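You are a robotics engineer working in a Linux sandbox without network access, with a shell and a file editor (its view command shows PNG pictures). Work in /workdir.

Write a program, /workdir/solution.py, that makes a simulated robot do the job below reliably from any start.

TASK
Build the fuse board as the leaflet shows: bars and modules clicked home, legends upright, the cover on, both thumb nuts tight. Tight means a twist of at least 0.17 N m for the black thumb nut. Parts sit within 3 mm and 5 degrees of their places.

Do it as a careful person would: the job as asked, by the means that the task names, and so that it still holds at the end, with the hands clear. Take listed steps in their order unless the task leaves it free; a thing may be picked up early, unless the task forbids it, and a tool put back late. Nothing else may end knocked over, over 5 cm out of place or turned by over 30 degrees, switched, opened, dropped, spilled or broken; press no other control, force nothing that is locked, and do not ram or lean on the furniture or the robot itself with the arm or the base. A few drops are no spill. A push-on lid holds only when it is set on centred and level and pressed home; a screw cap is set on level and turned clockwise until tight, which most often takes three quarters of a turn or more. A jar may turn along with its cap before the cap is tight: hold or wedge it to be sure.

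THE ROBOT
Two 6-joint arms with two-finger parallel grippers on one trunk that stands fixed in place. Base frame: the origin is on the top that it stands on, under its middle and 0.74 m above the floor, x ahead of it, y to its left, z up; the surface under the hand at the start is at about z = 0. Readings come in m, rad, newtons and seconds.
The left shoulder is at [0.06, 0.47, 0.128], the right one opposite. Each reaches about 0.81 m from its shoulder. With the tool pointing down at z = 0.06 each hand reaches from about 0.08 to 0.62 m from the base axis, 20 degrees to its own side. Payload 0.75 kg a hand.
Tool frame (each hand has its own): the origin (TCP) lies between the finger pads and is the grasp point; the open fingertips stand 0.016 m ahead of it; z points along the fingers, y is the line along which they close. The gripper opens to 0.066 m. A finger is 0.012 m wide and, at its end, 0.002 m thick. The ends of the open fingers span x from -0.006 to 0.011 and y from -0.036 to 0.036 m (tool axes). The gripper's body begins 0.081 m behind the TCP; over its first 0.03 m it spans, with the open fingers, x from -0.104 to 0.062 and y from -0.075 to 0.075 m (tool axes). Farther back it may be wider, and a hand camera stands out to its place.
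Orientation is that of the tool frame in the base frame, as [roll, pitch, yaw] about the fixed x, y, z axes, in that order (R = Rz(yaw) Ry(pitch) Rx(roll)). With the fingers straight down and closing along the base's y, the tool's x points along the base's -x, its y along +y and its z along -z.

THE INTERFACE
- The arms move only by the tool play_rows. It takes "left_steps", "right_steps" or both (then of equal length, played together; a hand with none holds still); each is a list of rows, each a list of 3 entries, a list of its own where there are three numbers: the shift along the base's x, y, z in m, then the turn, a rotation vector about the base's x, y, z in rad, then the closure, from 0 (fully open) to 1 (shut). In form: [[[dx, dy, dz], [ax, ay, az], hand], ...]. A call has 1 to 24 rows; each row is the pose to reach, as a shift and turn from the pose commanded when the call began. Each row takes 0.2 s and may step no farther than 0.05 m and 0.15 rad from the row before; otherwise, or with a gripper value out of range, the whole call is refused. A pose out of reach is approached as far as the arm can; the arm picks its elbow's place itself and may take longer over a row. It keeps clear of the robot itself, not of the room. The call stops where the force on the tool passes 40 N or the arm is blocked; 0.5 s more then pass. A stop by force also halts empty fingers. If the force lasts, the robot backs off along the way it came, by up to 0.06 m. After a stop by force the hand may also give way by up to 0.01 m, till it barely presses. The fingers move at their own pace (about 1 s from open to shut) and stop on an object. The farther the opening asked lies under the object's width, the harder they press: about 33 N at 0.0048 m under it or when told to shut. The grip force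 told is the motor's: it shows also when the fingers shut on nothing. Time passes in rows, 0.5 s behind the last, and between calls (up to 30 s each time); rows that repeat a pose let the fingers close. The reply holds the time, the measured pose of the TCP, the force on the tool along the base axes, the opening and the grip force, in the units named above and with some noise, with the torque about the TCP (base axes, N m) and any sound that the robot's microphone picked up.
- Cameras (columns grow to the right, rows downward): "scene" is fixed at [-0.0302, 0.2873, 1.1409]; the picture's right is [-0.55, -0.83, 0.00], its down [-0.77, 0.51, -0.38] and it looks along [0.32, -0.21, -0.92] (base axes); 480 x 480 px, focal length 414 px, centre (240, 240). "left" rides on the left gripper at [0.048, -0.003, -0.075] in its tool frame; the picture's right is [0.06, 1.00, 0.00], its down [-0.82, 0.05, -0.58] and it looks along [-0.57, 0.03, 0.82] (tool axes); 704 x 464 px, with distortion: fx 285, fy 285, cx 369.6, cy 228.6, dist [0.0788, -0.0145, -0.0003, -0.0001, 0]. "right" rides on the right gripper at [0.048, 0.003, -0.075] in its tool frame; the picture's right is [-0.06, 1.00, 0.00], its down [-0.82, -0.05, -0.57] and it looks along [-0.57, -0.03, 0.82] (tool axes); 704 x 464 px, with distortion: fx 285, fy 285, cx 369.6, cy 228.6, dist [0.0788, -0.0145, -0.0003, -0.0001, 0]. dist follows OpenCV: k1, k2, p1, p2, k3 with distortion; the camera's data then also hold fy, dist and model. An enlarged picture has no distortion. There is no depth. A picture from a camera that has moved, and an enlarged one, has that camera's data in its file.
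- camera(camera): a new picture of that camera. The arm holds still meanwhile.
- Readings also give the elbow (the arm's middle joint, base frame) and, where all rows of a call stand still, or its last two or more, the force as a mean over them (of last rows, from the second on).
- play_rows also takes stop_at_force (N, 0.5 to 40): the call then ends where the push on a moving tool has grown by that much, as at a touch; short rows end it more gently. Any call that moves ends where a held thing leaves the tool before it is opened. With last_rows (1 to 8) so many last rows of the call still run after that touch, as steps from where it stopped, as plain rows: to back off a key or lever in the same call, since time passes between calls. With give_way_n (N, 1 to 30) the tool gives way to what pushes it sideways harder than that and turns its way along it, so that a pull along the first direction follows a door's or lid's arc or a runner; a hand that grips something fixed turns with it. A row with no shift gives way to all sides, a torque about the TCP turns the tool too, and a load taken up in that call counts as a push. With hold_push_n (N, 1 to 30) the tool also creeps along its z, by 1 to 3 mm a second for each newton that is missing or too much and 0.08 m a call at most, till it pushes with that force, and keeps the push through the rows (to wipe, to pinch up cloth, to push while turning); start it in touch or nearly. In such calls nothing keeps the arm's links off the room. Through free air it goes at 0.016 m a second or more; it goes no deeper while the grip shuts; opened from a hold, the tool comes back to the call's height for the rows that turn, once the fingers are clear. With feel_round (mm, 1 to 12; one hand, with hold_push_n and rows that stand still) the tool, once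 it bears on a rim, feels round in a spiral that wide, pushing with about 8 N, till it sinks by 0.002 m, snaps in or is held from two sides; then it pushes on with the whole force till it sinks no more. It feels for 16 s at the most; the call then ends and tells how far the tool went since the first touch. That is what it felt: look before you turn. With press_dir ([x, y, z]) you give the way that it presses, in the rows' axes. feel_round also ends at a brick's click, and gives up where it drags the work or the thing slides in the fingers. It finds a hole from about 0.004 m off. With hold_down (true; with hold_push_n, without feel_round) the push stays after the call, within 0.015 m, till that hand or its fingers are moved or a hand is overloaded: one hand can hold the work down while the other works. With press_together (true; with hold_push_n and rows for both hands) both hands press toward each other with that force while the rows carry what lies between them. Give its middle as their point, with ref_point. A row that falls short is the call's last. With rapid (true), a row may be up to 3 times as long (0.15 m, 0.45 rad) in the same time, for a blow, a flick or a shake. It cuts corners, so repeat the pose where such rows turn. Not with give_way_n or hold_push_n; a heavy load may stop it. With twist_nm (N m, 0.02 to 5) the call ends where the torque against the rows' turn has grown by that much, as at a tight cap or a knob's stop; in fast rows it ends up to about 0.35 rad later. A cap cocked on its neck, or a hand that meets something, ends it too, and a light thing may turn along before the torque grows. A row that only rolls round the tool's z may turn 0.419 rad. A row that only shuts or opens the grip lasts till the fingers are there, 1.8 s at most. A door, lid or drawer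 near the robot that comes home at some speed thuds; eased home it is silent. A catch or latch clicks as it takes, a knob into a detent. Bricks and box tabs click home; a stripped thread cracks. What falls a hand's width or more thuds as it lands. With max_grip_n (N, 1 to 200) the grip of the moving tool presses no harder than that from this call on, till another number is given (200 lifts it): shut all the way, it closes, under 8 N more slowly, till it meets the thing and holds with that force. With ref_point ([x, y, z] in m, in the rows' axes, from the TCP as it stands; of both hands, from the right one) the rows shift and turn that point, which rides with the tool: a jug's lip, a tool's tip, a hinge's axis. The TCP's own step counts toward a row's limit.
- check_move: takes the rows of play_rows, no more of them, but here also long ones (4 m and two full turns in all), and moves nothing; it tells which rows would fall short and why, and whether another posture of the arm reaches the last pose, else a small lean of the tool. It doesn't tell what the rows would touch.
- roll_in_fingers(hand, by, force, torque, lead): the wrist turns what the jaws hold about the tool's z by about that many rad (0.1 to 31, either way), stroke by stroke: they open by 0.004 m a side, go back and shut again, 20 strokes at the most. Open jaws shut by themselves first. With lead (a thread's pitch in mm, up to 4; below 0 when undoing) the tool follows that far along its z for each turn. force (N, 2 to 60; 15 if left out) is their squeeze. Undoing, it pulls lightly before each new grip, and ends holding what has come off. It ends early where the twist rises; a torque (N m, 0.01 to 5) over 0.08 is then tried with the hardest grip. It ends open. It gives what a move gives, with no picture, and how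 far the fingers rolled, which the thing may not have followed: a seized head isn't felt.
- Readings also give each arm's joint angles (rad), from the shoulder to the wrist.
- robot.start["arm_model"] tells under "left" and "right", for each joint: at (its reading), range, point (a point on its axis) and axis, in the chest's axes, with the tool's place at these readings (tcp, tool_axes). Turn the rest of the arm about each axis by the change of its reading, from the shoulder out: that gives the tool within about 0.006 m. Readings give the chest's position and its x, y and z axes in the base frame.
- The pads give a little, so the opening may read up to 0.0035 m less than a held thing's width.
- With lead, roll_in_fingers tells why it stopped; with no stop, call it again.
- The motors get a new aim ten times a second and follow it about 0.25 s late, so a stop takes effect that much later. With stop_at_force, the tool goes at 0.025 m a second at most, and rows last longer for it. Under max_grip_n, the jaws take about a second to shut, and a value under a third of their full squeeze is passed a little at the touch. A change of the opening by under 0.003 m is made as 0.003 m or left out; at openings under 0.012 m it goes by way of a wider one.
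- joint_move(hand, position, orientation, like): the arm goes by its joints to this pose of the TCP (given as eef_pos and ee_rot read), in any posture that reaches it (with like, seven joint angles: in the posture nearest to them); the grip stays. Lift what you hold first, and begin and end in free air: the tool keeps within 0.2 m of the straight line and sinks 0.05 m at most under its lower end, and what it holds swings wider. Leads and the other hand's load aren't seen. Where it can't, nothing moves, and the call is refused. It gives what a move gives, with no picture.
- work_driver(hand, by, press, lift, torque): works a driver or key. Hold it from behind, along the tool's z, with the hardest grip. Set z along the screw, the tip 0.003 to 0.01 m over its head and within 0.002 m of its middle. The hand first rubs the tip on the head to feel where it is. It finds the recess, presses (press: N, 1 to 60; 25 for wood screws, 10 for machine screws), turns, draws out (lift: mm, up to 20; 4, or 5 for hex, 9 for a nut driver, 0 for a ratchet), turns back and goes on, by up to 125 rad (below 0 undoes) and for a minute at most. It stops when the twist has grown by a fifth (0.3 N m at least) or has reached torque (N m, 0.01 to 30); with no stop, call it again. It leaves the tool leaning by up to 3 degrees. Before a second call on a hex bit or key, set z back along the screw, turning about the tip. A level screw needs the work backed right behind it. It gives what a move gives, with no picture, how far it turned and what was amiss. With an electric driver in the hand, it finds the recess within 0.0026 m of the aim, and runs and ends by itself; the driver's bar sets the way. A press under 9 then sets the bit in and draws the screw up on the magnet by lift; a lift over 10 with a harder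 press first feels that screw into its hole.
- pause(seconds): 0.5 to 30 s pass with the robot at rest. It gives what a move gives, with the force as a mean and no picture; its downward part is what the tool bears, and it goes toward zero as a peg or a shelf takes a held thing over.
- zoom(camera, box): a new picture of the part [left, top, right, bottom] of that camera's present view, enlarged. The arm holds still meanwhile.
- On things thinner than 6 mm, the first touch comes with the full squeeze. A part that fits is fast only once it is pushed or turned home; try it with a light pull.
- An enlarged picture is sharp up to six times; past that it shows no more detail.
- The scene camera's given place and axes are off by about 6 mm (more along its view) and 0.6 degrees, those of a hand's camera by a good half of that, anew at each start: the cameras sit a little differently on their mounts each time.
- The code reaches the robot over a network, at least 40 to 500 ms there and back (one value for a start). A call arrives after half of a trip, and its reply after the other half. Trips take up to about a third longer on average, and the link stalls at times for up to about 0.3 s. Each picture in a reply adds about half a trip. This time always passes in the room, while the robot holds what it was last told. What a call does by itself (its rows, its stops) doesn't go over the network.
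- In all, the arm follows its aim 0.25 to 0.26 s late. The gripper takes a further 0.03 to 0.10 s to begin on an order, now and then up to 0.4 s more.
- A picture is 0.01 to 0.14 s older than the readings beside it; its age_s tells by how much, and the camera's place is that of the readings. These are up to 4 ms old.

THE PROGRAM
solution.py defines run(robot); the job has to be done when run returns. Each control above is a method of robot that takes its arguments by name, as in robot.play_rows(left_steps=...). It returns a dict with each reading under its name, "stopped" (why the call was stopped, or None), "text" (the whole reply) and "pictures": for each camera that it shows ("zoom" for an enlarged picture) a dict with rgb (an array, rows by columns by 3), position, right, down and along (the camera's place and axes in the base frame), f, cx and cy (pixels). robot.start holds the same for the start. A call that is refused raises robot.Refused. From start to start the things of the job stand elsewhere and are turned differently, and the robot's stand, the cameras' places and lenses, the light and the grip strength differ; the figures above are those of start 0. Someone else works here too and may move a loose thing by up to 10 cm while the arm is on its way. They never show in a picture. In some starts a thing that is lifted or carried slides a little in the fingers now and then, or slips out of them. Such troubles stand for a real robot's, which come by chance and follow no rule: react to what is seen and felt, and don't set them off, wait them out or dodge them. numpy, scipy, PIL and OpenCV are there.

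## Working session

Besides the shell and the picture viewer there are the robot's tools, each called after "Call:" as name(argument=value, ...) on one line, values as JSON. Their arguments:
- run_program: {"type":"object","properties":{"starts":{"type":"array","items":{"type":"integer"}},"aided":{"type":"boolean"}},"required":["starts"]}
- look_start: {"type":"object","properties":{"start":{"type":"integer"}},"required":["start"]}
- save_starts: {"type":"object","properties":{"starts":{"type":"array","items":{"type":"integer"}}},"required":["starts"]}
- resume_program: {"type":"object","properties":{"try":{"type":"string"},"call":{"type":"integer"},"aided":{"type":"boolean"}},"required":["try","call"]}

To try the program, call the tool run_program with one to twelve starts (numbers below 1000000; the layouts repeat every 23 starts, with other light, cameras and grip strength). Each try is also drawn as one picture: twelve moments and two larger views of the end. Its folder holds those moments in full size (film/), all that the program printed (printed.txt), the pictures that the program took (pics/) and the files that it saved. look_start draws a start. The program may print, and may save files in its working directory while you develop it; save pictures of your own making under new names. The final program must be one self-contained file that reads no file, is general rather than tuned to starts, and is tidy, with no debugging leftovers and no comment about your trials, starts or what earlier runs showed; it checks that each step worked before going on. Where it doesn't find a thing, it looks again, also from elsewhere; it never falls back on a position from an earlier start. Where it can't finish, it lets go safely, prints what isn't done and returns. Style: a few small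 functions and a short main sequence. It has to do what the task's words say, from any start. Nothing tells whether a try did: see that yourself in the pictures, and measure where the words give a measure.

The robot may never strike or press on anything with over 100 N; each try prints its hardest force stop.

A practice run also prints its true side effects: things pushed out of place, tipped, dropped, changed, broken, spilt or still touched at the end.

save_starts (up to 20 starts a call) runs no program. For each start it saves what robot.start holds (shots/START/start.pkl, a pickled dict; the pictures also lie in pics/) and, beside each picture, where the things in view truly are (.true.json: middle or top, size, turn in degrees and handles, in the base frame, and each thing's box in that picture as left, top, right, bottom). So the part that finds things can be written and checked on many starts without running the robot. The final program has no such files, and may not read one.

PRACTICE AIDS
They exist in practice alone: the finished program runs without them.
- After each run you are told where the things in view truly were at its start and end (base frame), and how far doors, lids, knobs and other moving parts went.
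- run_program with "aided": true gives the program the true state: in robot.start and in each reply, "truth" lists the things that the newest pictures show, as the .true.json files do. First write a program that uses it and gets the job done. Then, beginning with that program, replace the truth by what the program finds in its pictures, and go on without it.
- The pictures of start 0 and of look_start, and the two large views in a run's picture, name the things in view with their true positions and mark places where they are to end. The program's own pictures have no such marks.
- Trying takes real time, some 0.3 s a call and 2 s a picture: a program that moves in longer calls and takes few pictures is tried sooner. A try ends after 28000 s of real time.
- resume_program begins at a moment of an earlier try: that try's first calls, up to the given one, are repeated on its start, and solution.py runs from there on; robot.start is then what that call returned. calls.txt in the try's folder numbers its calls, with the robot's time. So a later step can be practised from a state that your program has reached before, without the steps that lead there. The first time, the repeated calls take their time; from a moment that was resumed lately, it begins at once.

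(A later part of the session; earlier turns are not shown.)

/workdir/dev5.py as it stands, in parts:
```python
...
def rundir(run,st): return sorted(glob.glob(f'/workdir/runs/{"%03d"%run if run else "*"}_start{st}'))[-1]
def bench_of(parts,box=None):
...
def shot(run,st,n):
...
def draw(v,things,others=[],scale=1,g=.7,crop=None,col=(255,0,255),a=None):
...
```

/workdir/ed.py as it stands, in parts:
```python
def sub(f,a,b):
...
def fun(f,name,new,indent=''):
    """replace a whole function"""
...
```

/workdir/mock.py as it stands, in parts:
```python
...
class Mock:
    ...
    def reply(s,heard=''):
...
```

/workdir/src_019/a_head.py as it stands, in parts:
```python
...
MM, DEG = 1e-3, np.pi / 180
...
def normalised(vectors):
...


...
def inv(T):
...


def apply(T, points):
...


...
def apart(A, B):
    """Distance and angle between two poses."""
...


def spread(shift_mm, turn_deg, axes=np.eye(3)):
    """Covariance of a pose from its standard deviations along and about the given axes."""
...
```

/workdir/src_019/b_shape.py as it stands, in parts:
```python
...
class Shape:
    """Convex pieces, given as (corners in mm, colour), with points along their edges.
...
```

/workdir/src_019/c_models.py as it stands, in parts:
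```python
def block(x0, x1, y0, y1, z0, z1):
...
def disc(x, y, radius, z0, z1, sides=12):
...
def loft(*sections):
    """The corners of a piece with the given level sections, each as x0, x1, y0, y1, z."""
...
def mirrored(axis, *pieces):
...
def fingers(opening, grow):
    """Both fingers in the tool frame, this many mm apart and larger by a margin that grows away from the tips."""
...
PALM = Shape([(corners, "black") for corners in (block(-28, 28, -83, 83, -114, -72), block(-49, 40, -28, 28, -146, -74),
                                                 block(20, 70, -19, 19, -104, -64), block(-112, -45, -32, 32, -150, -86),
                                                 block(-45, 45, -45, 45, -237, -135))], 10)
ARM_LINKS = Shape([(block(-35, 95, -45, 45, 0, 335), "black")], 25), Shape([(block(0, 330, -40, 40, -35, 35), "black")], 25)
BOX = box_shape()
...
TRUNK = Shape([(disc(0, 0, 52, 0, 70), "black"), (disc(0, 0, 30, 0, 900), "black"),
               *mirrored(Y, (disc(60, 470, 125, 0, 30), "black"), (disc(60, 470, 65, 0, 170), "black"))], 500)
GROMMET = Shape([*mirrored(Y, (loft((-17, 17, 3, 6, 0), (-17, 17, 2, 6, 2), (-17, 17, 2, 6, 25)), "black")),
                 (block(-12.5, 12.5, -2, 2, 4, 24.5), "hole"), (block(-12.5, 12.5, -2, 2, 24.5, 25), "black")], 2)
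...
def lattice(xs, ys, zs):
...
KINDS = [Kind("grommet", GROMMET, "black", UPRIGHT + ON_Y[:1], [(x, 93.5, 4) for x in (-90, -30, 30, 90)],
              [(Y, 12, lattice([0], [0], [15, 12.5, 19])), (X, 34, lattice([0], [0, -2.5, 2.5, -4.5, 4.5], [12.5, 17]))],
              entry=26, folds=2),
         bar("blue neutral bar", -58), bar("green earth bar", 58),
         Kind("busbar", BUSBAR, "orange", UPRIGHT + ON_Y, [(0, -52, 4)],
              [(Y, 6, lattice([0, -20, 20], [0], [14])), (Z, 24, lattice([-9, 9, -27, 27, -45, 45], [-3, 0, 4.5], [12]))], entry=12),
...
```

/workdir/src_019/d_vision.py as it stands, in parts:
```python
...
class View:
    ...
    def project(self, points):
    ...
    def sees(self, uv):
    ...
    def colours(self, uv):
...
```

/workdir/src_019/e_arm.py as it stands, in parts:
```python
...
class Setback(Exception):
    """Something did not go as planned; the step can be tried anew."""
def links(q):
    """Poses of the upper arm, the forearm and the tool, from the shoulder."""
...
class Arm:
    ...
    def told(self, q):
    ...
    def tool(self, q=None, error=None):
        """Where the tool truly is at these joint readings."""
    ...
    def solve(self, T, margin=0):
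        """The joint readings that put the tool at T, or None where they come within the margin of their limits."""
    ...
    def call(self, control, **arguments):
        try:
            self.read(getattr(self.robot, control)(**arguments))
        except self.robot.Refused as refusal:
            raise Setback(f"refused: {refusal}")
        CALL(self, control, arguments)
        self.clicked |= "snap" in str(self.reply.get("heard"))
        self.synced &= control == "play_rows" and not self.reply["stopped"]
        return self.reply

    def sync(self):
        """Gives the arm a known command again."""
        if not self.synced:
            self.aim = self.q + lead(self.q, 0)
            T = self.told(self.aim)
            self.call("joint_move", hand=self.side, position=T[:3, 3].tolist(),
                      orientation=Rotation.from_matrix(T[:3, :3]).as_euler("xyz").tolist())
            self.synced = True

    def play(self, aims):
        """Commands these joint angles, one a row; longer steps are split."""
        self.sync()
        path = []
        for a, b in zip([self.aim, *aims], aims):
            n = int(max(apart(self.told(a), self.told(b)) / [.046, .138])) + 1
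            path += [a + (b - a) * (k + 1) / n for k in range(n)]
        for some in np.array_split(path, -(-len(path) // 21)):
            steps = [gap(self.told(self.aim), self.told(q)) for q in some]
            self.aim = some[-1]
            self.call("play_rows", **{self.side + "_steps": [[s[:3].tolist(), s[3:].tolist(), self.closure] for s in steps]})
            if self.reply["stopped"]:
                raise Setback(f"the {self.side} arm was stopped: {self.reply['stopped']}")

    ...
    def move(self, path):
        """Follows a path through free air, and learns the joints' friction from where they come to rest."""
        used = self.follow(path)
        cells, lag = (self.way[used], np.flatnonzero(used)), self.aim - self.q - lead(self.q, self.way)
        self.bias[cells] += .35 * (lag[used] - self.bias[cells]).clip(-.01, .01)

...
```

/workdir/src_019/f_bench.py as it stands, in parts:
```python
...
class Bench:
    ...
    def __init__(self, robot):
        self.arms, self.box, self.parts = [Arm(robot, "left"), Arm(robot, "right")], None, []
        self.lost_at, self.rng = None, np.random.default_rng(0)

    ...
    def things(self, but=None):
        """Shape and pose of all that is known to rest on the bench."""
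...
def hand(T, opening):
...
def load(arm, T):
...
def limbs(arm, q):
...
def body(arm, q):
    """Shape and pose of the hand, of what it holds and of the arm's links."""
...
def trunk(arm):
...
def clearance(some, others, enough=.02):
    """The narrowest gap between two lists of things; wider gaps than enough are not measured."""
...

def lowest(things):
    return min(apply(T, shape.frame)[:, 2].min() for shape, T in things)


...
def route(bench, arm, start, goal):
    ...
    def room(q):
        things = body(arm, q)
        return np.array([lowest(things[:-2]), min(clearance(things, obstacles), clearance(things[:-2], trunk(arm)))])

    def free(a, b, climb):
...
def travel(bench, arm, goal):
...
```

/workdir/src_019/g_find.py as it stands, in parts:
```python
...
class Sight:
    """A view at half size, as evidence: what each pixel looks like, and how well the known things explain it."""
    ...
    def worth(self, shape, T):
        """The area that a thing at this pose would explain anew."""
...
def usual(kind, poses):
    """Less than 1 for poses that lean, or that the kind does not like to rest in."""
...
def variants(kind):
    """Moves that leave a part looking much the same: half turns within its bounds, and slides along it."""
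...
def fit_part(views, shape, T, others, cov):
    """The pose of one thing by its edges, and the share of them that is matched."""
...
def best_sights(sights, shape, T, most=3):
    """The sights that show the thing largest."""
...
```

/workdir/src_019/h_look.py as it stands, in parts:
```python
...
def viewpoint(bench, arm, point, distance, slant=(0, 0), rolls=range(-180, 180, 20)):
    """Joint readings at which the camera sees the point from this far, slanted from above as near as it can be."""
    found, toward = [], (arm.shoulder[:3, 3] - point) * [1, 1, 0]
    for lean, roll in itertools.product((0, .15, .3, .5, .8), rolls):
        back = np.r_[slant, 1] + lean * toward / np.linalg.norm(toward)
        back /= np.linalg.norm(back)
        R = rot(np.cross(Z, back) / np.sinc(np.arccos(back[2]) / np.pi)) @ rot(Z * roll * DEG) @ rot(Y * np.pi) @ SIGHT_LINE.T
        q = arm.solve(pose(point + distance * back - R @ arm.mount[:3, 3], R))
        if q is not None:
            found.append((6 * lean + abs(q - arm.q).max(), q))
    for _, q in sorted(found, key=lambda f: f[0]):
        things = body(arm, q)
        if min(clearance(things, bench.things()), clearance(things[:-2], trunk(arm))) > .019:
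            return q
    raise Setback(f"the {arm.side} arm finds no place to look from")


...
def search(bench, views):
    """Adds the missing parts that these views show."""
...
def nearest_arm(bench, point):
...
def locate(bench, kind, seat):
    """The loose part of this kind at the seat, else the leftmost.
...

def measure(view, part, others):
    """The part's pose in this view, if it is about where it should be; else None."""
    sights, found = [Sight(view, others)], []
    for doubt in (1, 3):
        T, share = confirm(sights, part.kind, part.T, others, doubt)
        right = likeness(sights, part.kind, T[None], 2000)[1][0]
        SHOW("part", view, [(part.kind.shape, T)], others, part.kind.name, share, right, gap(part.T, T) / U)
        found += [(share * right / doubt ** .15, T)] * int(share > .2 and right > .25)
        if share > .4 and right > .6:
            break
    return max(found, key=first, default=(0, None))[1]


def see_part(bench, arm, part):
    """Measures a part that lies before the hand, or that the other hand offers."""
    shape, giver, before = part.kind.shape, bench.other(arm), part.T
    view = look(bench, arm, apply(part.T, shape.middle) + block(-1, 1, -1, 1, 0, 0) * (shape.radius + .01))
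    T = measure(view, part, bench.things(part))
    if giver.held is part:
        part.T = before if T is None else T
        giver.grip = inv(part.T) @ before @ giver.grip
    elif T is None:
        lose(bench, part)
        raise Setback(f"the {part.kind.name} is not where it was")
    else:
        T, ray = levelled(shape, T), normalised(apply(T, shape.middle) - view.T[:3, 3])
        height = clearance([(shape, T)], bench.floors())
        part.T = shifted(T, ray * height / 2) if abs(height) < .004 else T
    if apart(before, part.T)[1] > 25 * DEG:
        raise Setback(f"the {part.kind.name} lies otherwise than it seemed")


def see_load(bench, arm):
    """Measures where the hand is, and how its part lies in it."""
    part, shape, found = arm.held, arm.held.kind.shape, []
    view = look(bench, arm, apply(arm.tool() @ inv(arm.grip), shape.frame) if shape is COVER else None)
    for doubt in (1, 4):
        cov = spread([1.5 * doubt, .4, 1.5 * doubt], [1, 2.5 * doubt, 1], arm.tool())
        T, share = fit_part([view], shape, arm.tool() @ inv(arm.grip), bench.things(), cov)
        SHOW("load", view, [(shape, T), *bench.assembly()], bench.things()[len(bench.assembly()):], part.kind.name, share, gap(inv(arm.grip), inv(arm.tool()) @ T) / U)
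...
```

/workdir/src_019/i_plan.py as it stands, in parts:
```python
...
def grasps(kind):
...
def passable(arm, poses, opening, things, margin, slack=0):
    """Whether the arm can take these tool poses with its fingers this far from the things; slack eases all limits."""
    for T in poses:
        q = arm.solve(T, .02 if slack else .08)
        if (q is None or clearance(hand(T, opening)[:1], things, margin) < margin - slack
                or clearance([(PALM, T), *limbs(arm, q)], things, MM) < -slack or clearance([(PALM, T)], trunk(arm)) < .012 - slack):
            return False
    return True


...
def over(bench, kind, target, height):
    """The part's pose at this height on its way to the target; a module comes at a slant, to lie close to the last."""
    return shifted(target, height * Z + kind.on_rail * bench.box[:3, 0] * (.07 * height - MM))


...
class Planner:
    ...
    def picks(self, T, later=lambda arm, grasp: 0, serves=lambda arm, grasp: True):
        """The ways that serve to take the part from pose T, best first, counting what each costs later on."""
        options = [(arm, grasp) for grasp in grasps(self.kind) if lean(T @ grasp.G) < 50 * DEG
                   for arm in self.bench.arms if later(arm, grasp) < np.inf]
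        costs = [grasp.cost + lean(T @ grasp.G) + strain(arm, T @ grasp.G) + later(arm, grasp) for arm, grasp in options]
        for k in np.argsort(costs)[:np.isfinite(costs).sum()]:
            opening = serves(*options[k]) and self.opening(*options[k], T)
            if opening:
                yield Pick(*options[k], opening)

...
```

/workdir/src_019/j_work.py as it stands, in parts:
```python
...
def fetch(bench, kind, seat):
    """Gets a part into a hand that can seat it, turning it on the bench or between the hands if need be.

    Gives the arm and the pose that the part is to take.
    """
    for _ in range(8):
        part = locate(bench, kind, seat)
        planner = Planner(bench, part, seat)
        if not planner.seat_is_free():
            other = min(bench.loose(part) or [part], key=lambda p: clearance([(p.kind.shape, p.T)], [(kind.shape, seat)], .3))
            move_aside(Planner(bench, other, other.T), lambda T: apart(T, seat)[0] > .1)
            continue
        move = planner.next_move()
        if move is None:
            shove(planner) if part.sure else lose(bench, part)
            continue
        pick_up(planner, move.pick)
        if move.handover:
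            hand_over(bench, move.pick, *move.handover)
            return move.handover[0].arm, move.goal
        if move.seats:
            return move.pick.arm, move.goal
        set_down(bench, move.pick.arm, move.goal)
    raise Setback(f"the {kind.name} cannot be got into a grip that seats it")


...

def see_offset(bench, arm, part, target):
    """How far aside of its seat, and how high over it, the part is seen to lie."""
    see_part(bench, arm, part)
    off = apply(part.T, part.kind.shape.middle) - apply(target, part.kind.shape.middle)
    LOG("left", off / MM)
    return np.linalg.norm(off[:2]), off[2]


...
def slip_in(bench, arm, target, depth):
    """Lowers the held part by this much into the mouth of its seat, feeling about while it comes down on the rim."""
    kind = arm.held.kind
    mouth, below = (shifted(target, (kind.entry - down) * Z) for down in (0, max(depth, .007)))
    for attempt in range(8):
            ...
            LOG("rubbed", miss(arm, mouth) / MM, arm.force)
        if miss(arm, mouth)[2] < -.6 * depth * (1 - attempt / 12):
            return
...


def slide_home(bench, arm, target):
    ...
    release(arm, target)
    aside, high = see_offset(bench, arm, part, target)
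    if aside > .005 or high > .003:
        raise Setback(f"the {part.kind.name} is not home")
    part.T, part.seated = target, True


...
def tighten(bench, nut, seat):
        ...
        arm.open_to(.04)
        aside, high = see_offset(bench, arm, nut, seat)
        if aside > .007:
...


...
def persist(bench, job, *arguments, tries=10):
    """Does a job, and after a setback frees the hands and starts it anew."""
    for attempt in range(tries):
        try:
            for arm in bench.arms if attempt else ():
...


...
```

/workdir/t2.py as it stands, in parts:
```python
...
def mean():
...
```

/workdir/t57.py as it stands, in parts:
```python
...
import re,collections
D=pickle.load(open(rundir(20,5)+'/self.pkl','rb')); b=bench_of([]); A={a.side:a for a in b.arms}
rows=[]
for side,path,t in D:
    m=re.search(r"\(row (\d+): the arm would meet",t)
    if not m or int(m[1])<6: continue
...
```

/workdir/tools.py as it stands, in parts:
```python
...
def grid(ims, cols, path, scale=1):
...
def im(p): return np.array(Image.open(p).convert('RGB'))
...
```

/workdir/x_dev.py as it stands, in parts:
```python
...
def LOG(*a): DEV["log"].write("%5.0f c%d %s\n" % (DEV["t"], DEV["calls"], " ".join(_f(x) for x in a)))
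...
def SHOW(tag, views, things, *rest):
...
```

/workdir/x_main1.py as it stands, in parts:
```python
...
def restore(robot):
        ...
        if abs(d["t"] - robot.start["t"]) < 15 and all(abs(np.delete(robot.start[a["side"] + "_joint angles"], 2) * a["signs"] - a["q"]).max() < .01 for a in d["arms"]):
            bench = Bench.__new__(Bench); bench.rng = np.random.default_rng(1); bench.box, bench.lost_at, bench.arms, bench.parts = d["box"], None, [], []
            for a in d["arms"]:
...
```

View /workdir/v/a.png

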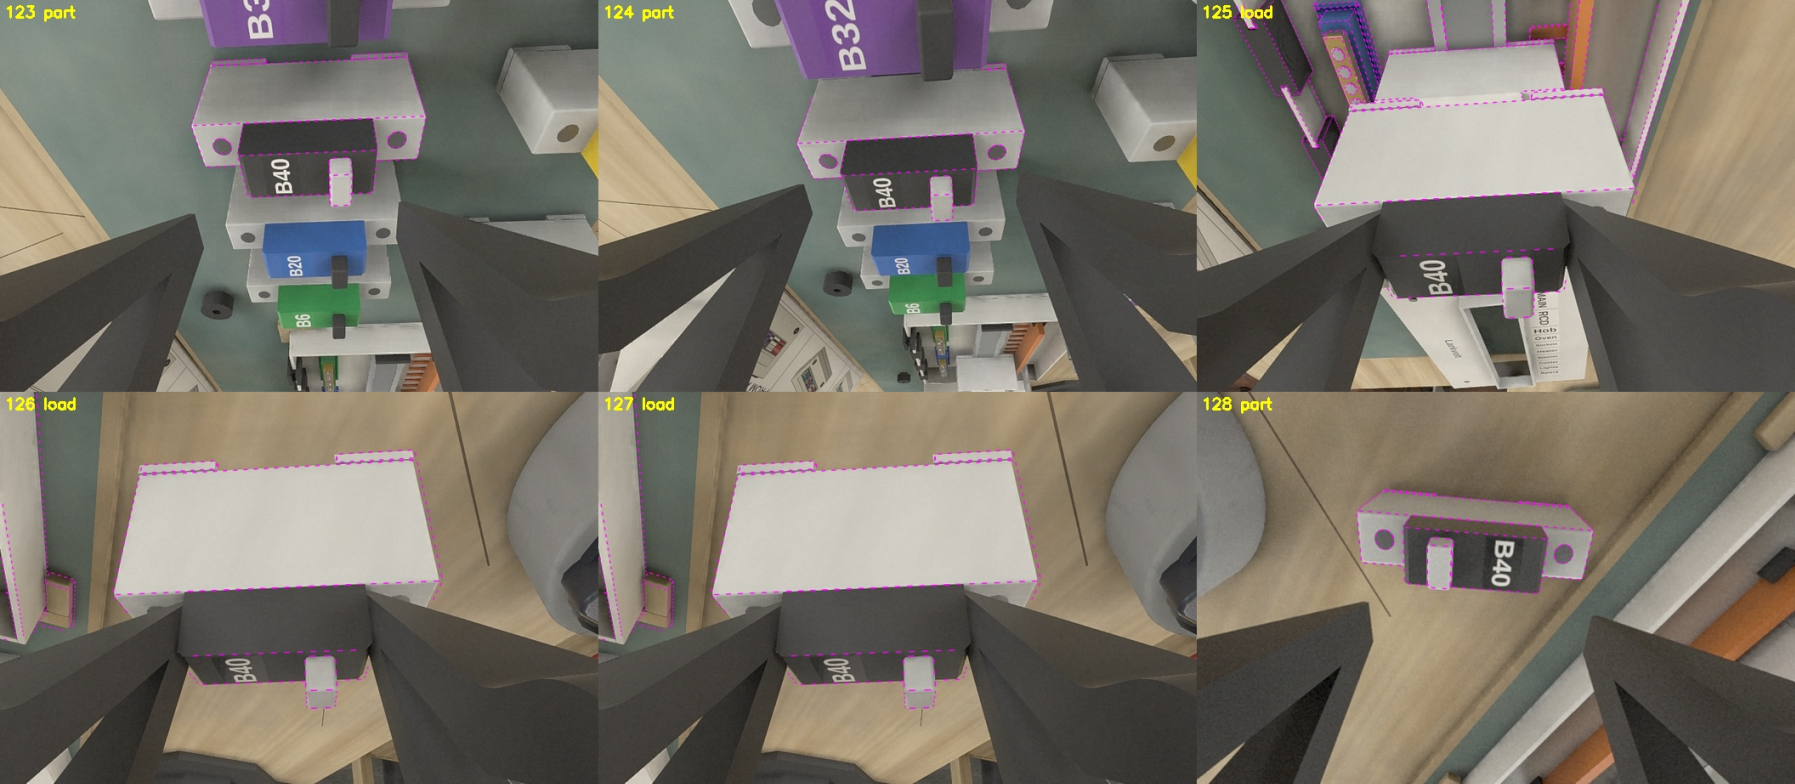

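```bash
cd /workdir; export OMP_NUM_THREADS=1; cat > e1.py <<'E'
from ed import *
fun('g_find.py','confirm','''
def right_way_up(view, T):
    """A grommet's pose, turned over if the view shows its grooved foot where its flat top should be, or the reverse."""
    rise = normalised(apply(inv(T), view.T[:3, 3]) - GROMMET.middle)[2]
    face = view.project(apply(T, np.array(lattice(range(-9, 10), np.arange(-4, 4.1, .25), [25 * (rise > 0)])) * MM))
    plain = abs(rise) > .45 and view.sees(face).all() and np.ptp(face[:33], axis=0).max() > 8
    shades = np.median(view.colours(face.reshape(19, 33, 2)).mean(-1), axis=0)
    return T @ variants(KINDS[0])[1] if plain and (np.ptp(np.log(shades)) > .19) == (rise > 0) else T


def confirm(sights, kind, T, others, doubt=1):
    """Fits a guessed pose by its edges, and takes the variant of it that looks best; gives the share matched too."""
    sights, shape = best_sights(sights, kind.shape, T), kind.shape
    cov = doubt ** 2 * spread(2 + shape.radius / MM / 30, 6 / doubt ** .5)
    for _ in range(2):
        T, share = fit_part([sight.view for sight in sights], shape, T, others, cov)
        if share < .2:
            break
        if shape is GROMMET:
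            return right_way_up(sights[0].view, T), share
        poses = np.array([T @ move for move in variants(kind)])
        best = np.argmax([sum(sight.worth(shape, P) for sight in sights) for P in poses] * usual(kind, poses))
        T = poses[best]
        if best == 0:
            break
    return T, share
''')
sub('h_look.py','''def measure(view, part, others):
    """The part's pose in this view, if it is about where it should be; else None."""
    sights, found = [Sight(view, others)], []''','''def measure(views, part, others):
    """The part's pose in these views, if it is about where it should be; else None."""
    sights, found = [Sight(view, others) for view in views], []''')
sub('h_look.py','SHOW("part", view, [','SHOW("part", views[0], [')
sub('h_look.py','int(share > .2 and right > .25)','int(share > .2 and right > .25 or share > .38 and right > .1)')
sub('h_look.py','''def see_part(bench, arm, part):
    """Measures a part that lies before the hand, or that the other hand offers."""''','''def see_part(bench, arm, part, *earlier_views):
    """Measures a part that lies before the hand, or that the other hand offers. Gives the view."""''')
sub('h_look.py','T = measure(view, part, bench.things(part))','T = measure([view, *earlier_views], part, bench.things(part))')
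sub('h_look.py','''lies otherwise than it seemed")
''','''lies otherwise than it seemed")
    return view


def see_aslant(bench, arm, part, axis, *earlier_views):
    """Measures a part from above and from the side: along this level axis, from the end that is nearer to the arm."""
    shape, side = part.kind.shape, axis * np.sign(axis @ (arm.shoulder - part.T)[:3, 3])
    travel(bench, arm, viewpoint(bench, arm, apply(part.T, shape.middle), .14 + 2 * shape.radius, .9 * side[:2]))
    see_part(bench, arm, part, *earlier_views)
''')
sub('h_look.py','if min(clearance(things, bench.things()), clearance(things[:-2], trunk(arm))) > .019:','if clearance(things, bench.things()) > .019 and own_room(arm, q, things[:-2]) > 0:')
sub('f_bench.py','''def lowest(things):''','''def own_room(arm, q, things):
    """How much farther than need be these things keep from the trunk and from the upper arm."""
    return clearance(things, trunk(arm) + limbs(arm, q)[:1], .031) - .026


def lowest(things):''')
sub('f_bench.py','clearance(things[:-2], trunk(arm)))])','own_room(arm, q, things[:-2]) + .016)])')
sub('f_bench.py','self.lost_at, self.rng = None, np.random.default_rng(0)','self.lost_at, self.whim, self.rng = None, 0, np.random.default_rng(0)')
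sub('i_plan.py','''        q = arm.solve(T, .02 if slack else .08)
        if (q is None or clearance(hand(T, opening)[:1], things, margin) < margin - slack
                or clearance([(PALM, T), *limbs(arm, q)], things, MM) < -slack or clearance([(PALM, T)], trunk(arm)) < .012 - slack):''','''        q, (tips, palm) = arm.solve(T, .02 if slack else .08), hand(T, opening)
        if (q is None or clearance([tips], things, margin) < margin - slack
                or clearance([palm, *limbs(arm, q)], things, MM) < -slack or own_room(arm, q, [tips, palm]) < -2 * slack):''')
sub('i_plan.py','''        for k in np.argsort(costs)[:np.isfinite(costs).sum()]:''','''        for k in np.argsort(costs + self.bench.whim * self.bench.rng.random(len(costs)))[:np.isfinite(costs).sum()]:''')
sub('i_plan.py','(.07 * height - MM)','(1.25 * height ** 2 + .05 * height - MM)')
sub('e_arm.py','''        self.synced &= control == "play_rows" and not self.reply["stopped"]
        return self.reply''','''        self.synced &= control == "play_rows" and not self.reply["stopped"] and "out of reach" not in self.reply["text"]
        return self.reply''')
sub('e_arm.py','''            if self.reply["stopped"]:
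                raise Setback(f"the {self.side} arm was stopped: {self.reply['stopped']}")''','''            if not self.synced:
                raise Setback(f"the {self.side} arm fell short: {self.reply['stopped'] or 'out of reach'}")''')
sub('e_arm.py','''        self.bias[cells] += .35 * (lag[used] - self.bias[cells]).clip(-.01, .01)''','''        self.bias[cells] += .35 * (lag[used].clip(-.012, .012) - self.bias[cells]).clip(-.01, .01)''')
sub('j_work.py','''        part = locate(bench, kind, seat)
        planner =''','''        part = locate(bench, kind, seat)
        if kind.shape is GROMMET and abs(part.T[2, 2]) < .5 and not part.sure:
            part.sure = True
            see_aslant(bench, nearest_arm(bench, part.T[:3, 3]), part, part.T[:3, 2])
        planner =''')
fun('j_work.py','see_offset','''
def offset(part, target):
    """How far aside of its seat, and how high over it, the part lies."""
    off = apply(part.T, part.kind.shape.middle) - apply(target, part.kind.shape.middle)
    LOG("left", off / MM)
    return np.array([np.linalg.norm(off[:2]), off[2]])


def check_home(bench, arm, part, target):
    """Makes sure by sight that the part lies on its seat; in doubt it is looked at from the side too."""
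    def home():
        return (offset(part, target) < [.004, .0025]).all() and apart(part.T, target)[1] < 5 * DEG

    view = see_part(bench, arm, part)
    if not home():
        see_aslant(bench, arm, part, X, view)
    if not home():
        raise Setback(f"the {part.kind.name} is not home")
    part.T, part.seated = target, True
''')
sub('j_work.py','''    aside, high = see_offset(bench, arm, part, target)
    if aside > .005 or high > .003:
        raise Setback(f"the {part.kind.name} is not home")
    part.T, part.seated = target, True
''','''    check_home(bench, arm, part, target)
''')
sub('j_work.py','aside, high = see_offset(bench, arm, nut, seat)','see_part(bench, arm, nut)\n        aside, high = offset(nut, seat)')
sub('j_work.py','< -.6 * depth * (1 - attempt / 12)','< .2 * MM * attempt - .6 * depth')
sub('j_work.py','''    """Does a job, and after a setback frees the hands and starts it anew."""
    for attempt in range(tries):
''','''    """Does a job; after a setback it frees the hands and starts anew, with ever more whim in the choice of grasps."""
    for attempt in range(tries):
        bench.whim = .25 * max(0, attempt - 1)
''')
E
python e1.py; sed -i 's/bench.box, bench.lost_at, bench.arms, bench.parts = d\["box"\], None, \[\], \[\]/bench.box, bench.lost_at, bench.arms, bench.parts, bench.whim = d["box"], None, [], [], 0/' x_main1.py; ./build.sh x_dev.py x_main1.py; cat mock.py
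```

```text
1945 solution.py
from dev5 import *
import dev5
class Mock:
    class Refused(Exception): pass
    def __init__(s,b):
        s.b=b; s.t=0; s.cmd={a.side:a.told(a.q) for a in b.arms}; s.close={a.side:0 for a in b.arms}; s.width={a.side:0 for a in b.arms}; s.n=0
    def reply(s,heard=''):
        r=dict(stopped=None,text='twist',t=s.t,heard=heard); s.n+=1
        for a in s.b.arms:
            q=joints_for(inv(a.shoulder)@s.cmd[a.side])[0]; q=q-lead(q,a.way)
            r[a.side+'_joint angles']=np.insert(q*a.signs,2,0); r[a.side+'_contact_force']=[0,0,0]; r[a.side+'_grip_width']=max(.066*(1-s.close[a.side]),s.width[a.side])
            if .066*(1-s.close[a.side])>s.width[a.side]: s.width[a.side]=0
        return r
    def play_rows(s,**k):
        (name,rows),=k.items(); side=name[:-6]; assert len(rows)<=24
        last=np.zeros(6)
        for r in rows:
            d=np.r_[r[0],r[1]]; assert (apart(moved(np.eye(4),last),moved(np.eye(4),d))<[.05,.15]).all(),(last,d); last=d
        s.cmd[side]=moved(s.cmd[side],last); s.close[side]=rows[-1][2]; s.t+=.2*len(rows)+.7
        return s.reply('snap' if len(rows)==9 else '')
    def joint_move(s,hand,position,orientation):
        s.cmd[hand]=pose(position,Rotation.from_euler('xyz',orientation).as_matrix()); return s.reply()
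    def roll_in_fingers(s,**k): return dict(s.reply(),stopped='twist')
_close=dev5.close_on
def close_on2(pick,part): pick.arm.robot.width[pick.arm.side]=0; o=pick.arm.open_to; pick.arm.open_to=lambda x:(pick.arm.robot.width.__setitem__(pick.arm.side,pick.grasp.width-.001),o(x)); _close(pick,part); del pick.arm.open_to
dev5.close_on=close_on2
dev5.see_part=lambda b,a,p:None
dev5.see_offset=lambda *a:(0,0)
dev5.see_load=lambda b,a:setattr(a.held,'T',a.tool()@inv(a.grip))
def lose2(b,p): p.sure=True
dev5.lose=lose2
V=int(os.environ.get('V',0))
def LOG(*a):
    if V or a[0] in('SETBACK','shove'): print('   ',*a,flush=True)
dev5.LOG=LOG
for st in sys.argv[1:]:
    b=full_layout(int(st)); r=Mock(b); t0=time.time()
    for a in b.arms: a.robot=r
    try:
        for kind in KINDS:
            if kind is KINDS[4]: persist(b,stage_nuts)
            for seat in kind.seats:
                if not any(p.kind is kind for p in b.loose()): continue
                persist(b,mount,kind,b.box@seat,tries=3)
    except Setback as s: print('FAILED',kind.name,s)
    print(st,'sim %.0f s, %d calls, cpu %.0f'%(r.t,r.n,time.time()-t0),flush=True)
```

```bash
cd /workdir; export OMP_NUM_THREADS=1; sed -i 's/dev5.see_part=lambda b,a,p:None/dev5.see_part=lambda *a:None/; s/dev5.see_offset=lambda \*a:(0,0)/dev5.offset=lambda *a:np.zeros(2)/' mock.py; (python mock.py 5 0 1 2 3 4 6 7 8 9 10 11 > v/m1.txt 2>&1 &  python mock.py 12 13 14 15 16 17 18 19 20 21 22 > v/m2.txt 2>&1; wait); cut -c1-150 v/m1.txt v/m2.txt
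```

```text
Still running in the background as job /tmp/bash_jobs.1000/cc3561209c0c (pid 2449).
```

```bash
cd /workdir; cut -c1-150 v/m1.txt v/m2.txt
```

```text
    shove grey blank right [-10.    17.32   0.  ] 0.0
    SETBACK the grey blank can be neither taken nor shoved
    SETBACK the grey blank can be neither taken nor shoved
    SETBACK the grey blank can be neither taken nor shoved
FAILED grey blank the grey blank can be neither taken nor shoved
5 sim 626 s, 343 calls, cpu 100
0 sim 649 s, 372 calls, cpu 25
1 sim 709 s, 406 calls, cpu 36
2 sim 644 s, 377 calls, cpu 28
    shove green earth bar right [ 6.95 39.39  0.  ] 17.188733853924703
3 sim 782 s, 439 calls, cpu 67
4 sim 734 s, 415 calls, cpu 25
    shove red main switch left [-20.   -34.64   0.  ] 17.188733853924703
    shove red main switch left [-30.64  25.71   0.  ] 17.188733853924703
    shove red main switch left [  6.95 -39.39   0.  ] 34.37746770784939
    shove red main switch right [-3.47 19.7   0.  ] 17.188733853924703
    shove red main switch right [ 3.47 19.7   0.  ] 34.37746770784939
    shove red main switch left [ -3.47 -19.7    0.  ] 17.188733853924703
    shove red main switch right [ 3.47 19.7   0.  ] 34.37746770784939
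    SETBACK the red main switch cannot be got into a grip that seats it
    shove red main switch left [ -3.47 -19.7    0.  ] 17.188733853924703
    shove red main switch right [ 3.47 19.7   0.  ] 34.37746770784939
    shove red main switch left [ -3.47 -19.7    0.  ] 17.188733853924703
    shove red main switch right [ 3.47 19.7   0.  ] 34.37746770784939
    shove red main switch left [ -3.47 -19.7    0.  ] 17.188733853924703
    shove red main switch right [ 3.47 19.7   0.  ] 34.37746770784939
    shove red main switch left [ -3.47 -19.7    0.  ] 17.188733853924703
    shove red main switch right [ 3.47 19.7   0.  ] 34.37746770784939
    SETBACK the red main switch cannot be got into a grip that seats it
    shove red main switch left [ -3.47 -19.7    0.  ] 17.188733853924703
    shove red main switch right [ 3.47 19.7   0.  ] 34.37746770784939
    shove red main switch left [ -3.47 -19.7    0.  ] 17.188733853924703
    shove red main switch right [ 3.47 19.7   0.  ] 34.37746770784939
    shove red main switch left [ -3.47 -19.7    0.  ] 17.188733853924703
    shove red main switch right [ 3.47 19.7   0.  ] 34.37746770784939
    shove red main switch left [ -3.47 -19.7    0.  ] 17.188733853924703
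    shove red main switch right [ 3.47 19.7   0.  ] 34.37746770784939
    SETBACK the red main switch cannot be got into a grip that seats it
FAILED red main switch the red main switch cannot be got into a grip that seats it
6 sim 606 s, 318 calls, cpu 213
7 sim 691 s, 400 calls, cpu 33
    shove white trip switch right [-10.    17.32   0.  ] 0.0
8 sim 757 s, 439 calls, cpu 45
    SETBACK the grommet can be neither taken nor shoved
    SETBACK the grommet can be neither taken nor shoved
    SETBACK the grommet can be neither taken nor shoved
FAILED grommet the grommet can be neither taken nor shoved
9 sim 6 s, 7 calls, cpu 12
    shove white trip switch right [37.59 13.68  0.  ] 17.188733853924703
10 sim 748 s, 433 calls, cpu 35
    shove red main switch right [-37.59  13.68   0.  ] 17.188733853924703
11 sim 802 s, 442 calls, cpu 37
    shove busbar right [ 20.   -34.64   0.  ] 0.0
12 sim 783 s, 437 calls, cpu 53
    shove green earth bar right [ 6.95 39.39  0.  ] 17.188733853924703
13 sim 638 s, 370 calls, cpu 42
14 sim 603 s, 360 calls, cpu 24
    shove grey blank right [ 15.32 -12.86   0.  ] 17.188733853924703
    shove grey blank right [ -3.47 -19.7    0.  ] 0.0
    shove grey blank right [ -3.47 -19.7    0.  ] 0.0
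    shove grey blank right [ -3.47 -19.7    0.  ] 17.188733853924703
    SETBACK the grey blank can be neither taken nor shoved
    SETBACK the grey blank can be neither taken nor shoved
    SETBACK the grey blank can be neither taken nor shoved
FAILED grey blank the grey blank can be neither taken nor shoved
15 sim 583 s, 338 calls, cpu 143
16 sim 685 s, 392 calls, cpu 21
17 sim 728 s, 414 calls, cpu 26
18 sim 646 s, 379 calls, cpu 23
    shove thumb nut right [15.32 12.86  0.  ] 17.188733853924703
    shove grey blank right [-10.    17.32   0.  ] 0.0
    SETBACK the grey blank can be neither taken nor shoved
    SETBACK the grey blank can be neither taken nor shoved
    SETBACK the grey blank can be neither taken nor shoved
FAILED grey blank the grey blank can be neither taken nor shoved
19 sim 692 s, 368 calls, cpu 123
    shove grey blank right [20.  0.  0.] 17.188733853924703
    shove grey blank right [  3.47 -19.7    0.  ] 0.0
    shove grey blank right [  3.47 -19.7    0.  ] 0.0
    shove grey blank right [ -3.47 -19.7    0.  ] 17.188733853924703
    shove grey blank right [  3.47 -19.7    0.  ] 17.188733853924703
    SETBACK the grey blank can be neither taken nor shoved
    SETBACK the grey blank can be neither taken nor shoved
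    SETBACK the grey blank can be neither taken nor shoved
FAILED grey blank the grey blank can be neither taken nor shoved
20 sim 662 s, 375 calls, cpu 134
    shove green earth bar right [-30.64  25.71   0.  ] 17.188733853924703
21 sim 681 s, 385 calls, cpu 36
    shove grey blank right [20.  0.  0.] 17.188733853924703
    shove grey blank right [  3.47 -19.7    0.  ] 0.0
    SETBACK the grey blank can be neither taken nor shoved
    SETBACK the grey blank can be neither taken nor shoved
    SETBACK the grey blank can be neither taken nor shoved
FAILED grey blank the grey blank can be neither taken nor shoved
22 sim 607 s, 340 calls, cpu 101
```

```bash
cd /workdir; export OMP_NUM_THREADS=1; cat > t58.py <<'E'
from dev5 import *
import re
D=pickle.load(open(rundir(20,5)+'/self.pkl','rb')); b=bench_of([]); A={a.side:a for a in b.arms}
F=fingers(66,0).frame; P=PALM.frame
S=3; ims=[np.zeros((260*S,200*S,3),np.uint8) for _ in range(3)]
def put(im,u,v,ch):
    u,v=(u*1e3*S).astype(int),(260*S-1-v*1e3*S).astype(int); k=(u>=0)&(u<200*S)&(v>=0)&(v<260*S); im[v[k],u[k],ch]=255
for side,path,t in D:
    m=re.search(r"\(row (\d+): ",t); n=int(m[1])-1 if m else len(path)
    a=A[side]
    for q in path[max(4,n-2):n]:
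        T=a.told(q)
        for pts,ch in ((F,0),(P,1)):
            W=apply(T,pts); L=W-a.shoulder[:3,3]*[1,1,0]
            put(ims[0],np.hypot(L[:,0],L[:,1]),L[:,2],ch); put(ims[1],np.hypot(W[:,0],W[:,1]),W[:,2],ch)
            U_=apply(inv(limbs(a,q)[0][1]),W); k=abs(U_[:,1])<.045; put(ims[2],U_[k,0],U_[k,2]+.08,ch)
for im_ in ims:
    for g in range(0,260,20): im_[260*S-1-g*S,::4]=200; im_[::4,min(g,199)*S]=200
grid(ims,3,'v/a.png')
E
python t58.py
```

```text
(no output)
```

View /workdir/v/a.png

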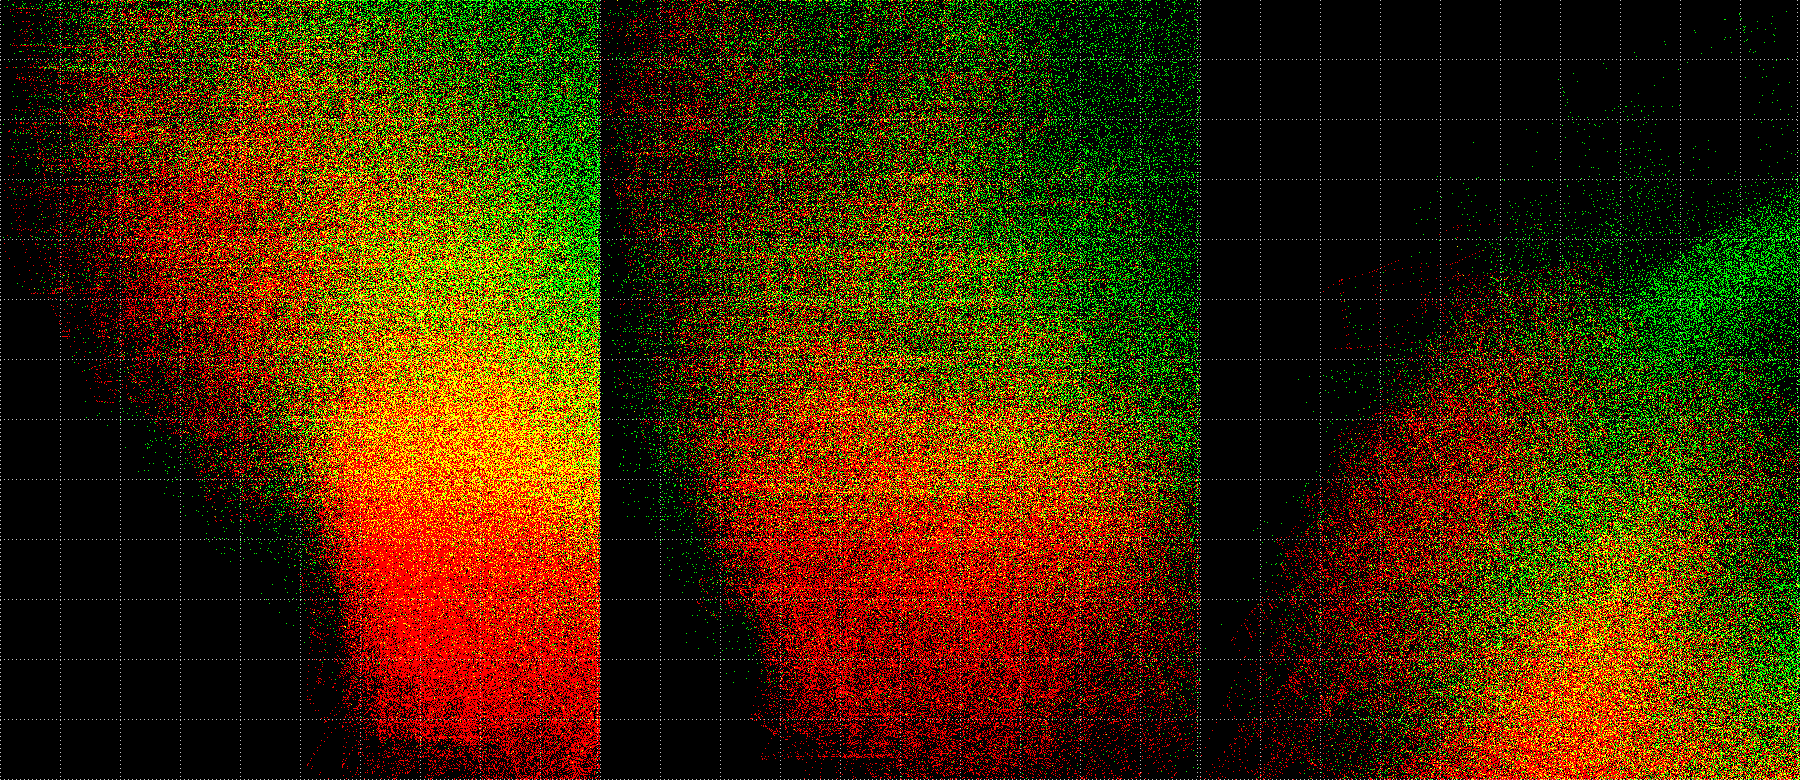

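```bash
cd /workdir; export OMP_NUM_THREADS=1; cat > t59.py <<'E'
from dev5 import *
import re
from scipy.optimize import minimize
D=pickle.load(open(rundir(20,5)+'/self.pkl','rb')); b=bench_of([]); A={a.side:a for a in b.arms}
F=fingers(66,0).frame[::2]; P=PALM.frame[::2]; pts=np.vstack([F,P]); isP=np.arange(len(pts))>=len(F)
R,Zs,Up,y,info=[],[],[],[],[]
for side,path,t in D:
    m=re.search(r"\(row (\d+): the arm would meet",t); a=A[side]
    if not m or int(m[1])<6 or abs(a.told(path[-1])[1,3])<.25: continue
    n=int(m[1])-1
    for q,lab_ in ((path[n-1],0),(path[n],1)):
        T=a.told(q); W=apply(T,pts); L=W-a.shoulder[:3,3]*[1,1,0]
        R.append(np.hypot(L[:,0],L[:,1])); Zs.append(L[:,2]); Up.append(apply(inv(limbs(a,q)[0][1]),W)); y.append(lab_); info.append(np.r_[T[:3,3],q])
R,Zs,Up,y,info=np.array(R,'f')*1e3,np.array(Zs,'f')*1e3,np.array(Up,'f')*1e3,np.array(y),np.array(info)
def parts(p):
    r0,r1,h,x0,x1,w,z0,shr=p; k=(r0-r1)/h
    d1=np.maximum((R-(r0-k*Zs))/np.hypot(1,k),Zs-h)+shr*isP
    d2=np.maximum(np.maximum(Up[...,0]-(x0+(x1-x0)*Up[...,2]/330),abs(Up[...,1])-w),z0-Up[...,2])+shr*isP
    return d1.min(1),d2.min(1)
def loss(p): return np.log1p(np.exp(np.minimum(*parts(p))*(2*y-1)/3)).mean()
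p=np.array([130,100,100,50,95,45,-30,5.])
p=minimize(loss,p,method='Powell',options=dict(maxfev=1200,xtol=.05)).x
d1,d2=parts(p); d=np.minimum(d1,d2); print(p,loss(p),(d2<d1)[y==1].mean())
print('free',np.percentile(d[y==0],[0,1,5,10,25,50])); print('blocked',np.percentile(d[y==1],[50,75,90,95,99,100]))
for k in np.argsort(-d*y)[:6]: print(d1[k],d2[k],info[k])
low=info[:,2]<.07; print('low free',np.percentile(d[(y==0)&low],[0,1,5,10,25,50]),'blocked',np.percentile(d[(y==1)&low],[50,75,90,95,99,100]))
E
time python t59.py
```

```text
[110.77 108.72  87.47  33.41 112.65  44.01 -43.95   9.08] 0.44552134090625617 0.22039473684210525
free [-13.11  -9.66  -5.71  -3.15   0.49   4.96]
blocked [-4.28 -0.78  1.97  3.27  7.23 12.44]
12.442081730965441 16.351325641548822 [ 0.09  0.4   0.12 -1.46 -0.44  2.52  0.13  1.66  0.11]
8.139208348559762 92.98298134618128 [ 0.19  0.39  0.05 -0.69  0.03  2.36  0.1   1.41 -2.2 ]
7.433420205475356 15.90763246810479 [ 0.18 -0.36  0.03  0.23 -0.29  2.72  0.56  0.93  2.63]
16.283759057377235 7.232918295892009 [ 0.21 -0.47  0.03 -0.16 -0.46  2.75  0.18  0.85  2.84]
15.850777031894399 7.080184061680374 [ 0.22 -0.45  0.03  0.19 -0.52  2.76 -0.07  0.78 -2.8 ]
6.567565091715767 90.08451565798939 [ 0.18 -0.39  0.05  0.72  0.13  2.32 -0.08  1.53 -2.19]
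low free [-13.11  -9.31  -5.48  -3.07   1.07   5.18] blocked [-4.64 -0.87  1.88  2.74  7.21  8.14]
real	0m2.600s
user	0m2.125s
sys	0m0.121s
```

```bash
cd /workdir; export OMP_NUM_THREADS=1; cat > t60.py <<'E'
from dev5 import *
NEW=Shape([(disc(0, 0, 52, 0, 70), "black"), (disc(0, 0, 30, 0, 900), "black"),*mirrored(Y, (disc(60, 470, 116, 0, 88), "black"), (disc(60, 470, 65, 0, 170), "black"))], 10)
out=[]
for st,n in ((5,9),(5,10),(5,16),(20,10),(20,9),(20,16)):
    v,th,ot=shot(19,st,n); v.free[:]=1; out.append(draw(v,[(NEW,np.eye(4))],g=.5))
grid(out,3,'v/a.png',.85)
E
python t60.py
```

```text
(no output)
```

View /workdir/v/a.png

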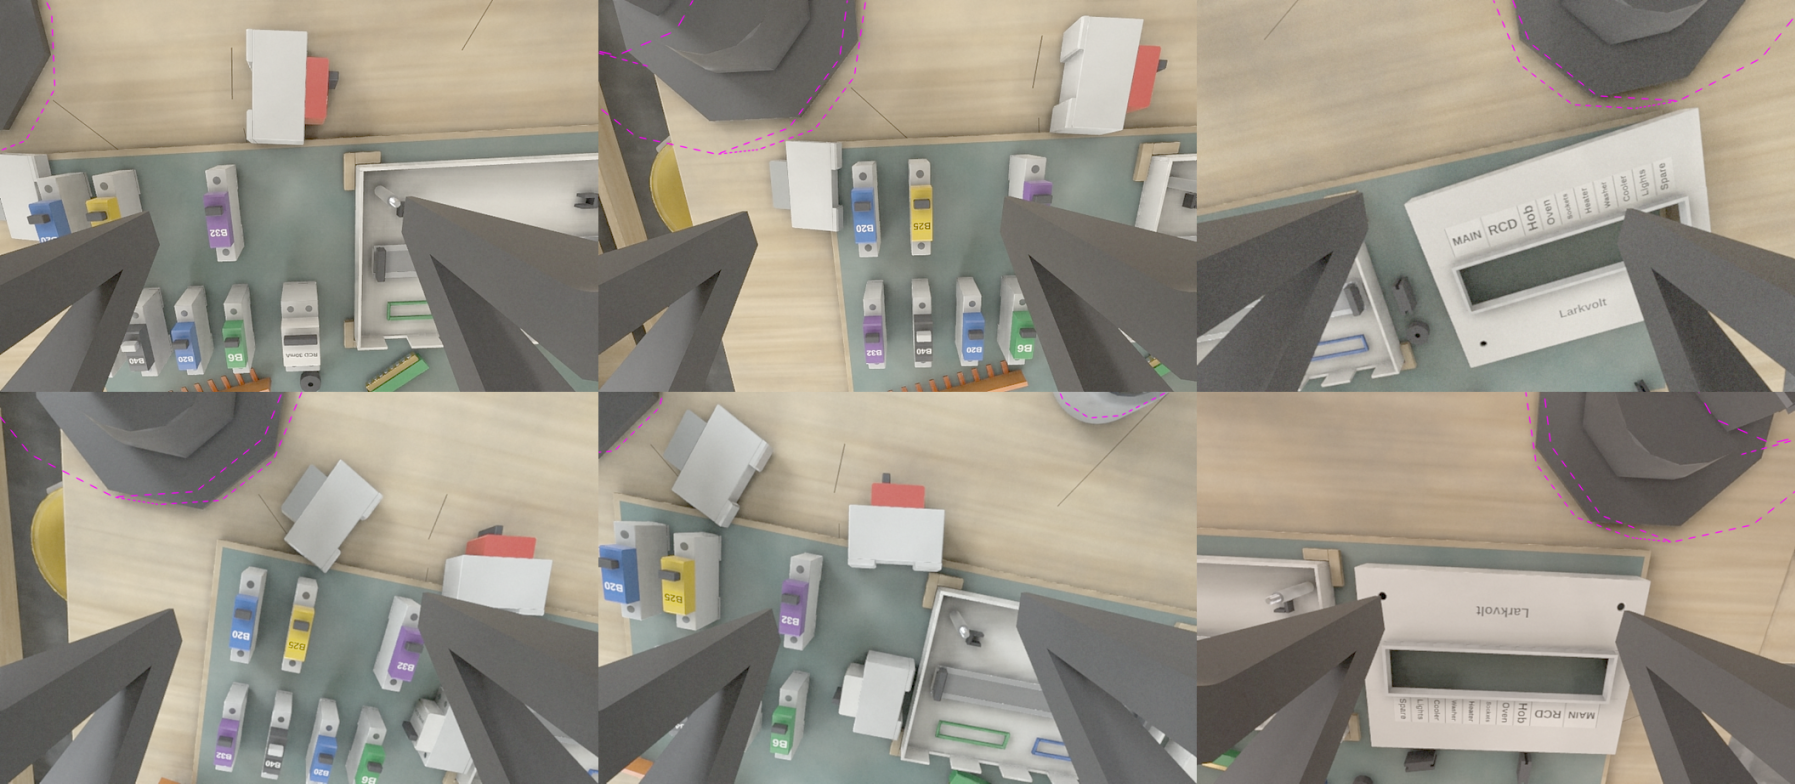

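```bash
cd /workdir; export OMP_NUM_THREADS=1; cat > e2.py <<'E'
from ed import *
fun('f_bench.py','own_room','''
def own_room(arm, q, opening):
    """How much farther than need be the hand keeps from the robot's body, both truly and by the robot's own reckoning."""
    T, reckoned = arm.tool(q), [(TRUNK, np.eye(4)), (ARM_LINKS[0], arm.shoulder @ links(q)[0])]
    return min(clearance(hand(T, opening) + load(arm, T), trunk(arm), .025), clearance(hand(arm.told(q), opening), reckoned, .025)) - .007
''')
sub('f_bench.py','own_room(arm, q, things[:-2]) + .016)','own_room(arm, q, arm.opening) + .008)')
sub('h_look.py','''        things = body(arm, q)
        if clearance(things, bench.things()) > .019 and own_room(arm, q, things[:-2]) > 0:''','''        if clearance(body(arm, q), bench.things()) > .019 and own_room(arm, q, arm.opening) > .012:''')
sub('i_plan.py','own_room(arm, q, [tips, palm]) < -2 * slack','own_room(arm, q, opening) < -2 * slack')
sub('c_models.py','(disc(60, 470, 125, 0, 30), "black")','(disc(60, 470, 113, 0, 88), "black")')
sub('c_models.py','''ARM_LINKS = Shape([(block(-35, 95, -45, 45, 0, 335), "black")], 25), Shape([(block(0, 330, -40, 40, -35, 35), "black")], 25)''',
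'''ARM_LINKS = (Shape([(loft((-35, 25, -45, 45, -30), (-35, 103, -45, 45, 335)), "black")], 25),
             Shape([(block(0, 330, -40, 40, -35, 35), "black")], 25))''')
E
python e2.py; cat > t61.py <<'E'
from dev5 import *
import re
D=pickle.load(open(rundir(20,5)+'/self.pkl','rb')); b=bench_of([]); A={a.side:a for a in b.arms}; d=[]
for side,path,t in D:
    m=re.search(r"\(row (\d+): the arm would meet",t); a=A[side]
    if not m or int(m[1])<6: continue
    n=int(m[1])-1; d.append([own_room(a,q,.066)*1e3 for q in path[n-1:n+1]]+[abs(a.told(path[n])[1,3])>.25])
d=np.array(d)
for o in (1,0): print(np.percentile(d[d[:,2]==o,0],[0,10,25,50,75]),np.percentile(d[d[:,2]==o,1],[50,75,90,95,99,100]))
E
python t61.py; (python mock.py 5 9 15 19 > v/m1.txt 2>&1 &  python mock.py 6 20 22 > v/m2.txt 2>&1; wait); cut -c1-150 v/m1.txt v/m2.txt | uniq
```

```text
[-42.06 -25.87 -16.31  -9.29  -3.55] [-17.43 -12.8   -9.68  -7.75  -2.79  -0.57]
[-46.35 -33.98 -30.3  -21.67 -12.65] [-28.12 -20.11 -11.95  -9.    -7.13  -4.54]
    shove grey blank right [10.   17.32  0.  ] 17.188733853924703
    SETBACK the grey blank can be neither taken nor shoved
FAILED grey blank the grey blank can be neither taken nor shoved
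5 sim 640 s, 348 calls, cpu 94
    SETBACK the grommet can be neither taken nor shoved
FAILED grommet the grommet can be neither taken nor shoved
9 sim 6 s, 7 calls, cpu 12
    shove grey blank right [-6.95 39.39  0.  ] 17.188733853924703
15 sim 721 s, 419 calls, cpu 30
    shove grey blank right [10.   17.32  0.  ] 17.188733853924703
19 sim 826 s, 452 calls, cpu 50
6 sim 635 s, 370 calls, cpu 23
20 sim 768 s, 441 calls, cpu 33
    shove grey blank right [-6.95 39.39  0.  ] 17.188733853924703
22 sim 739 s, 423 calls, cpu 33
```

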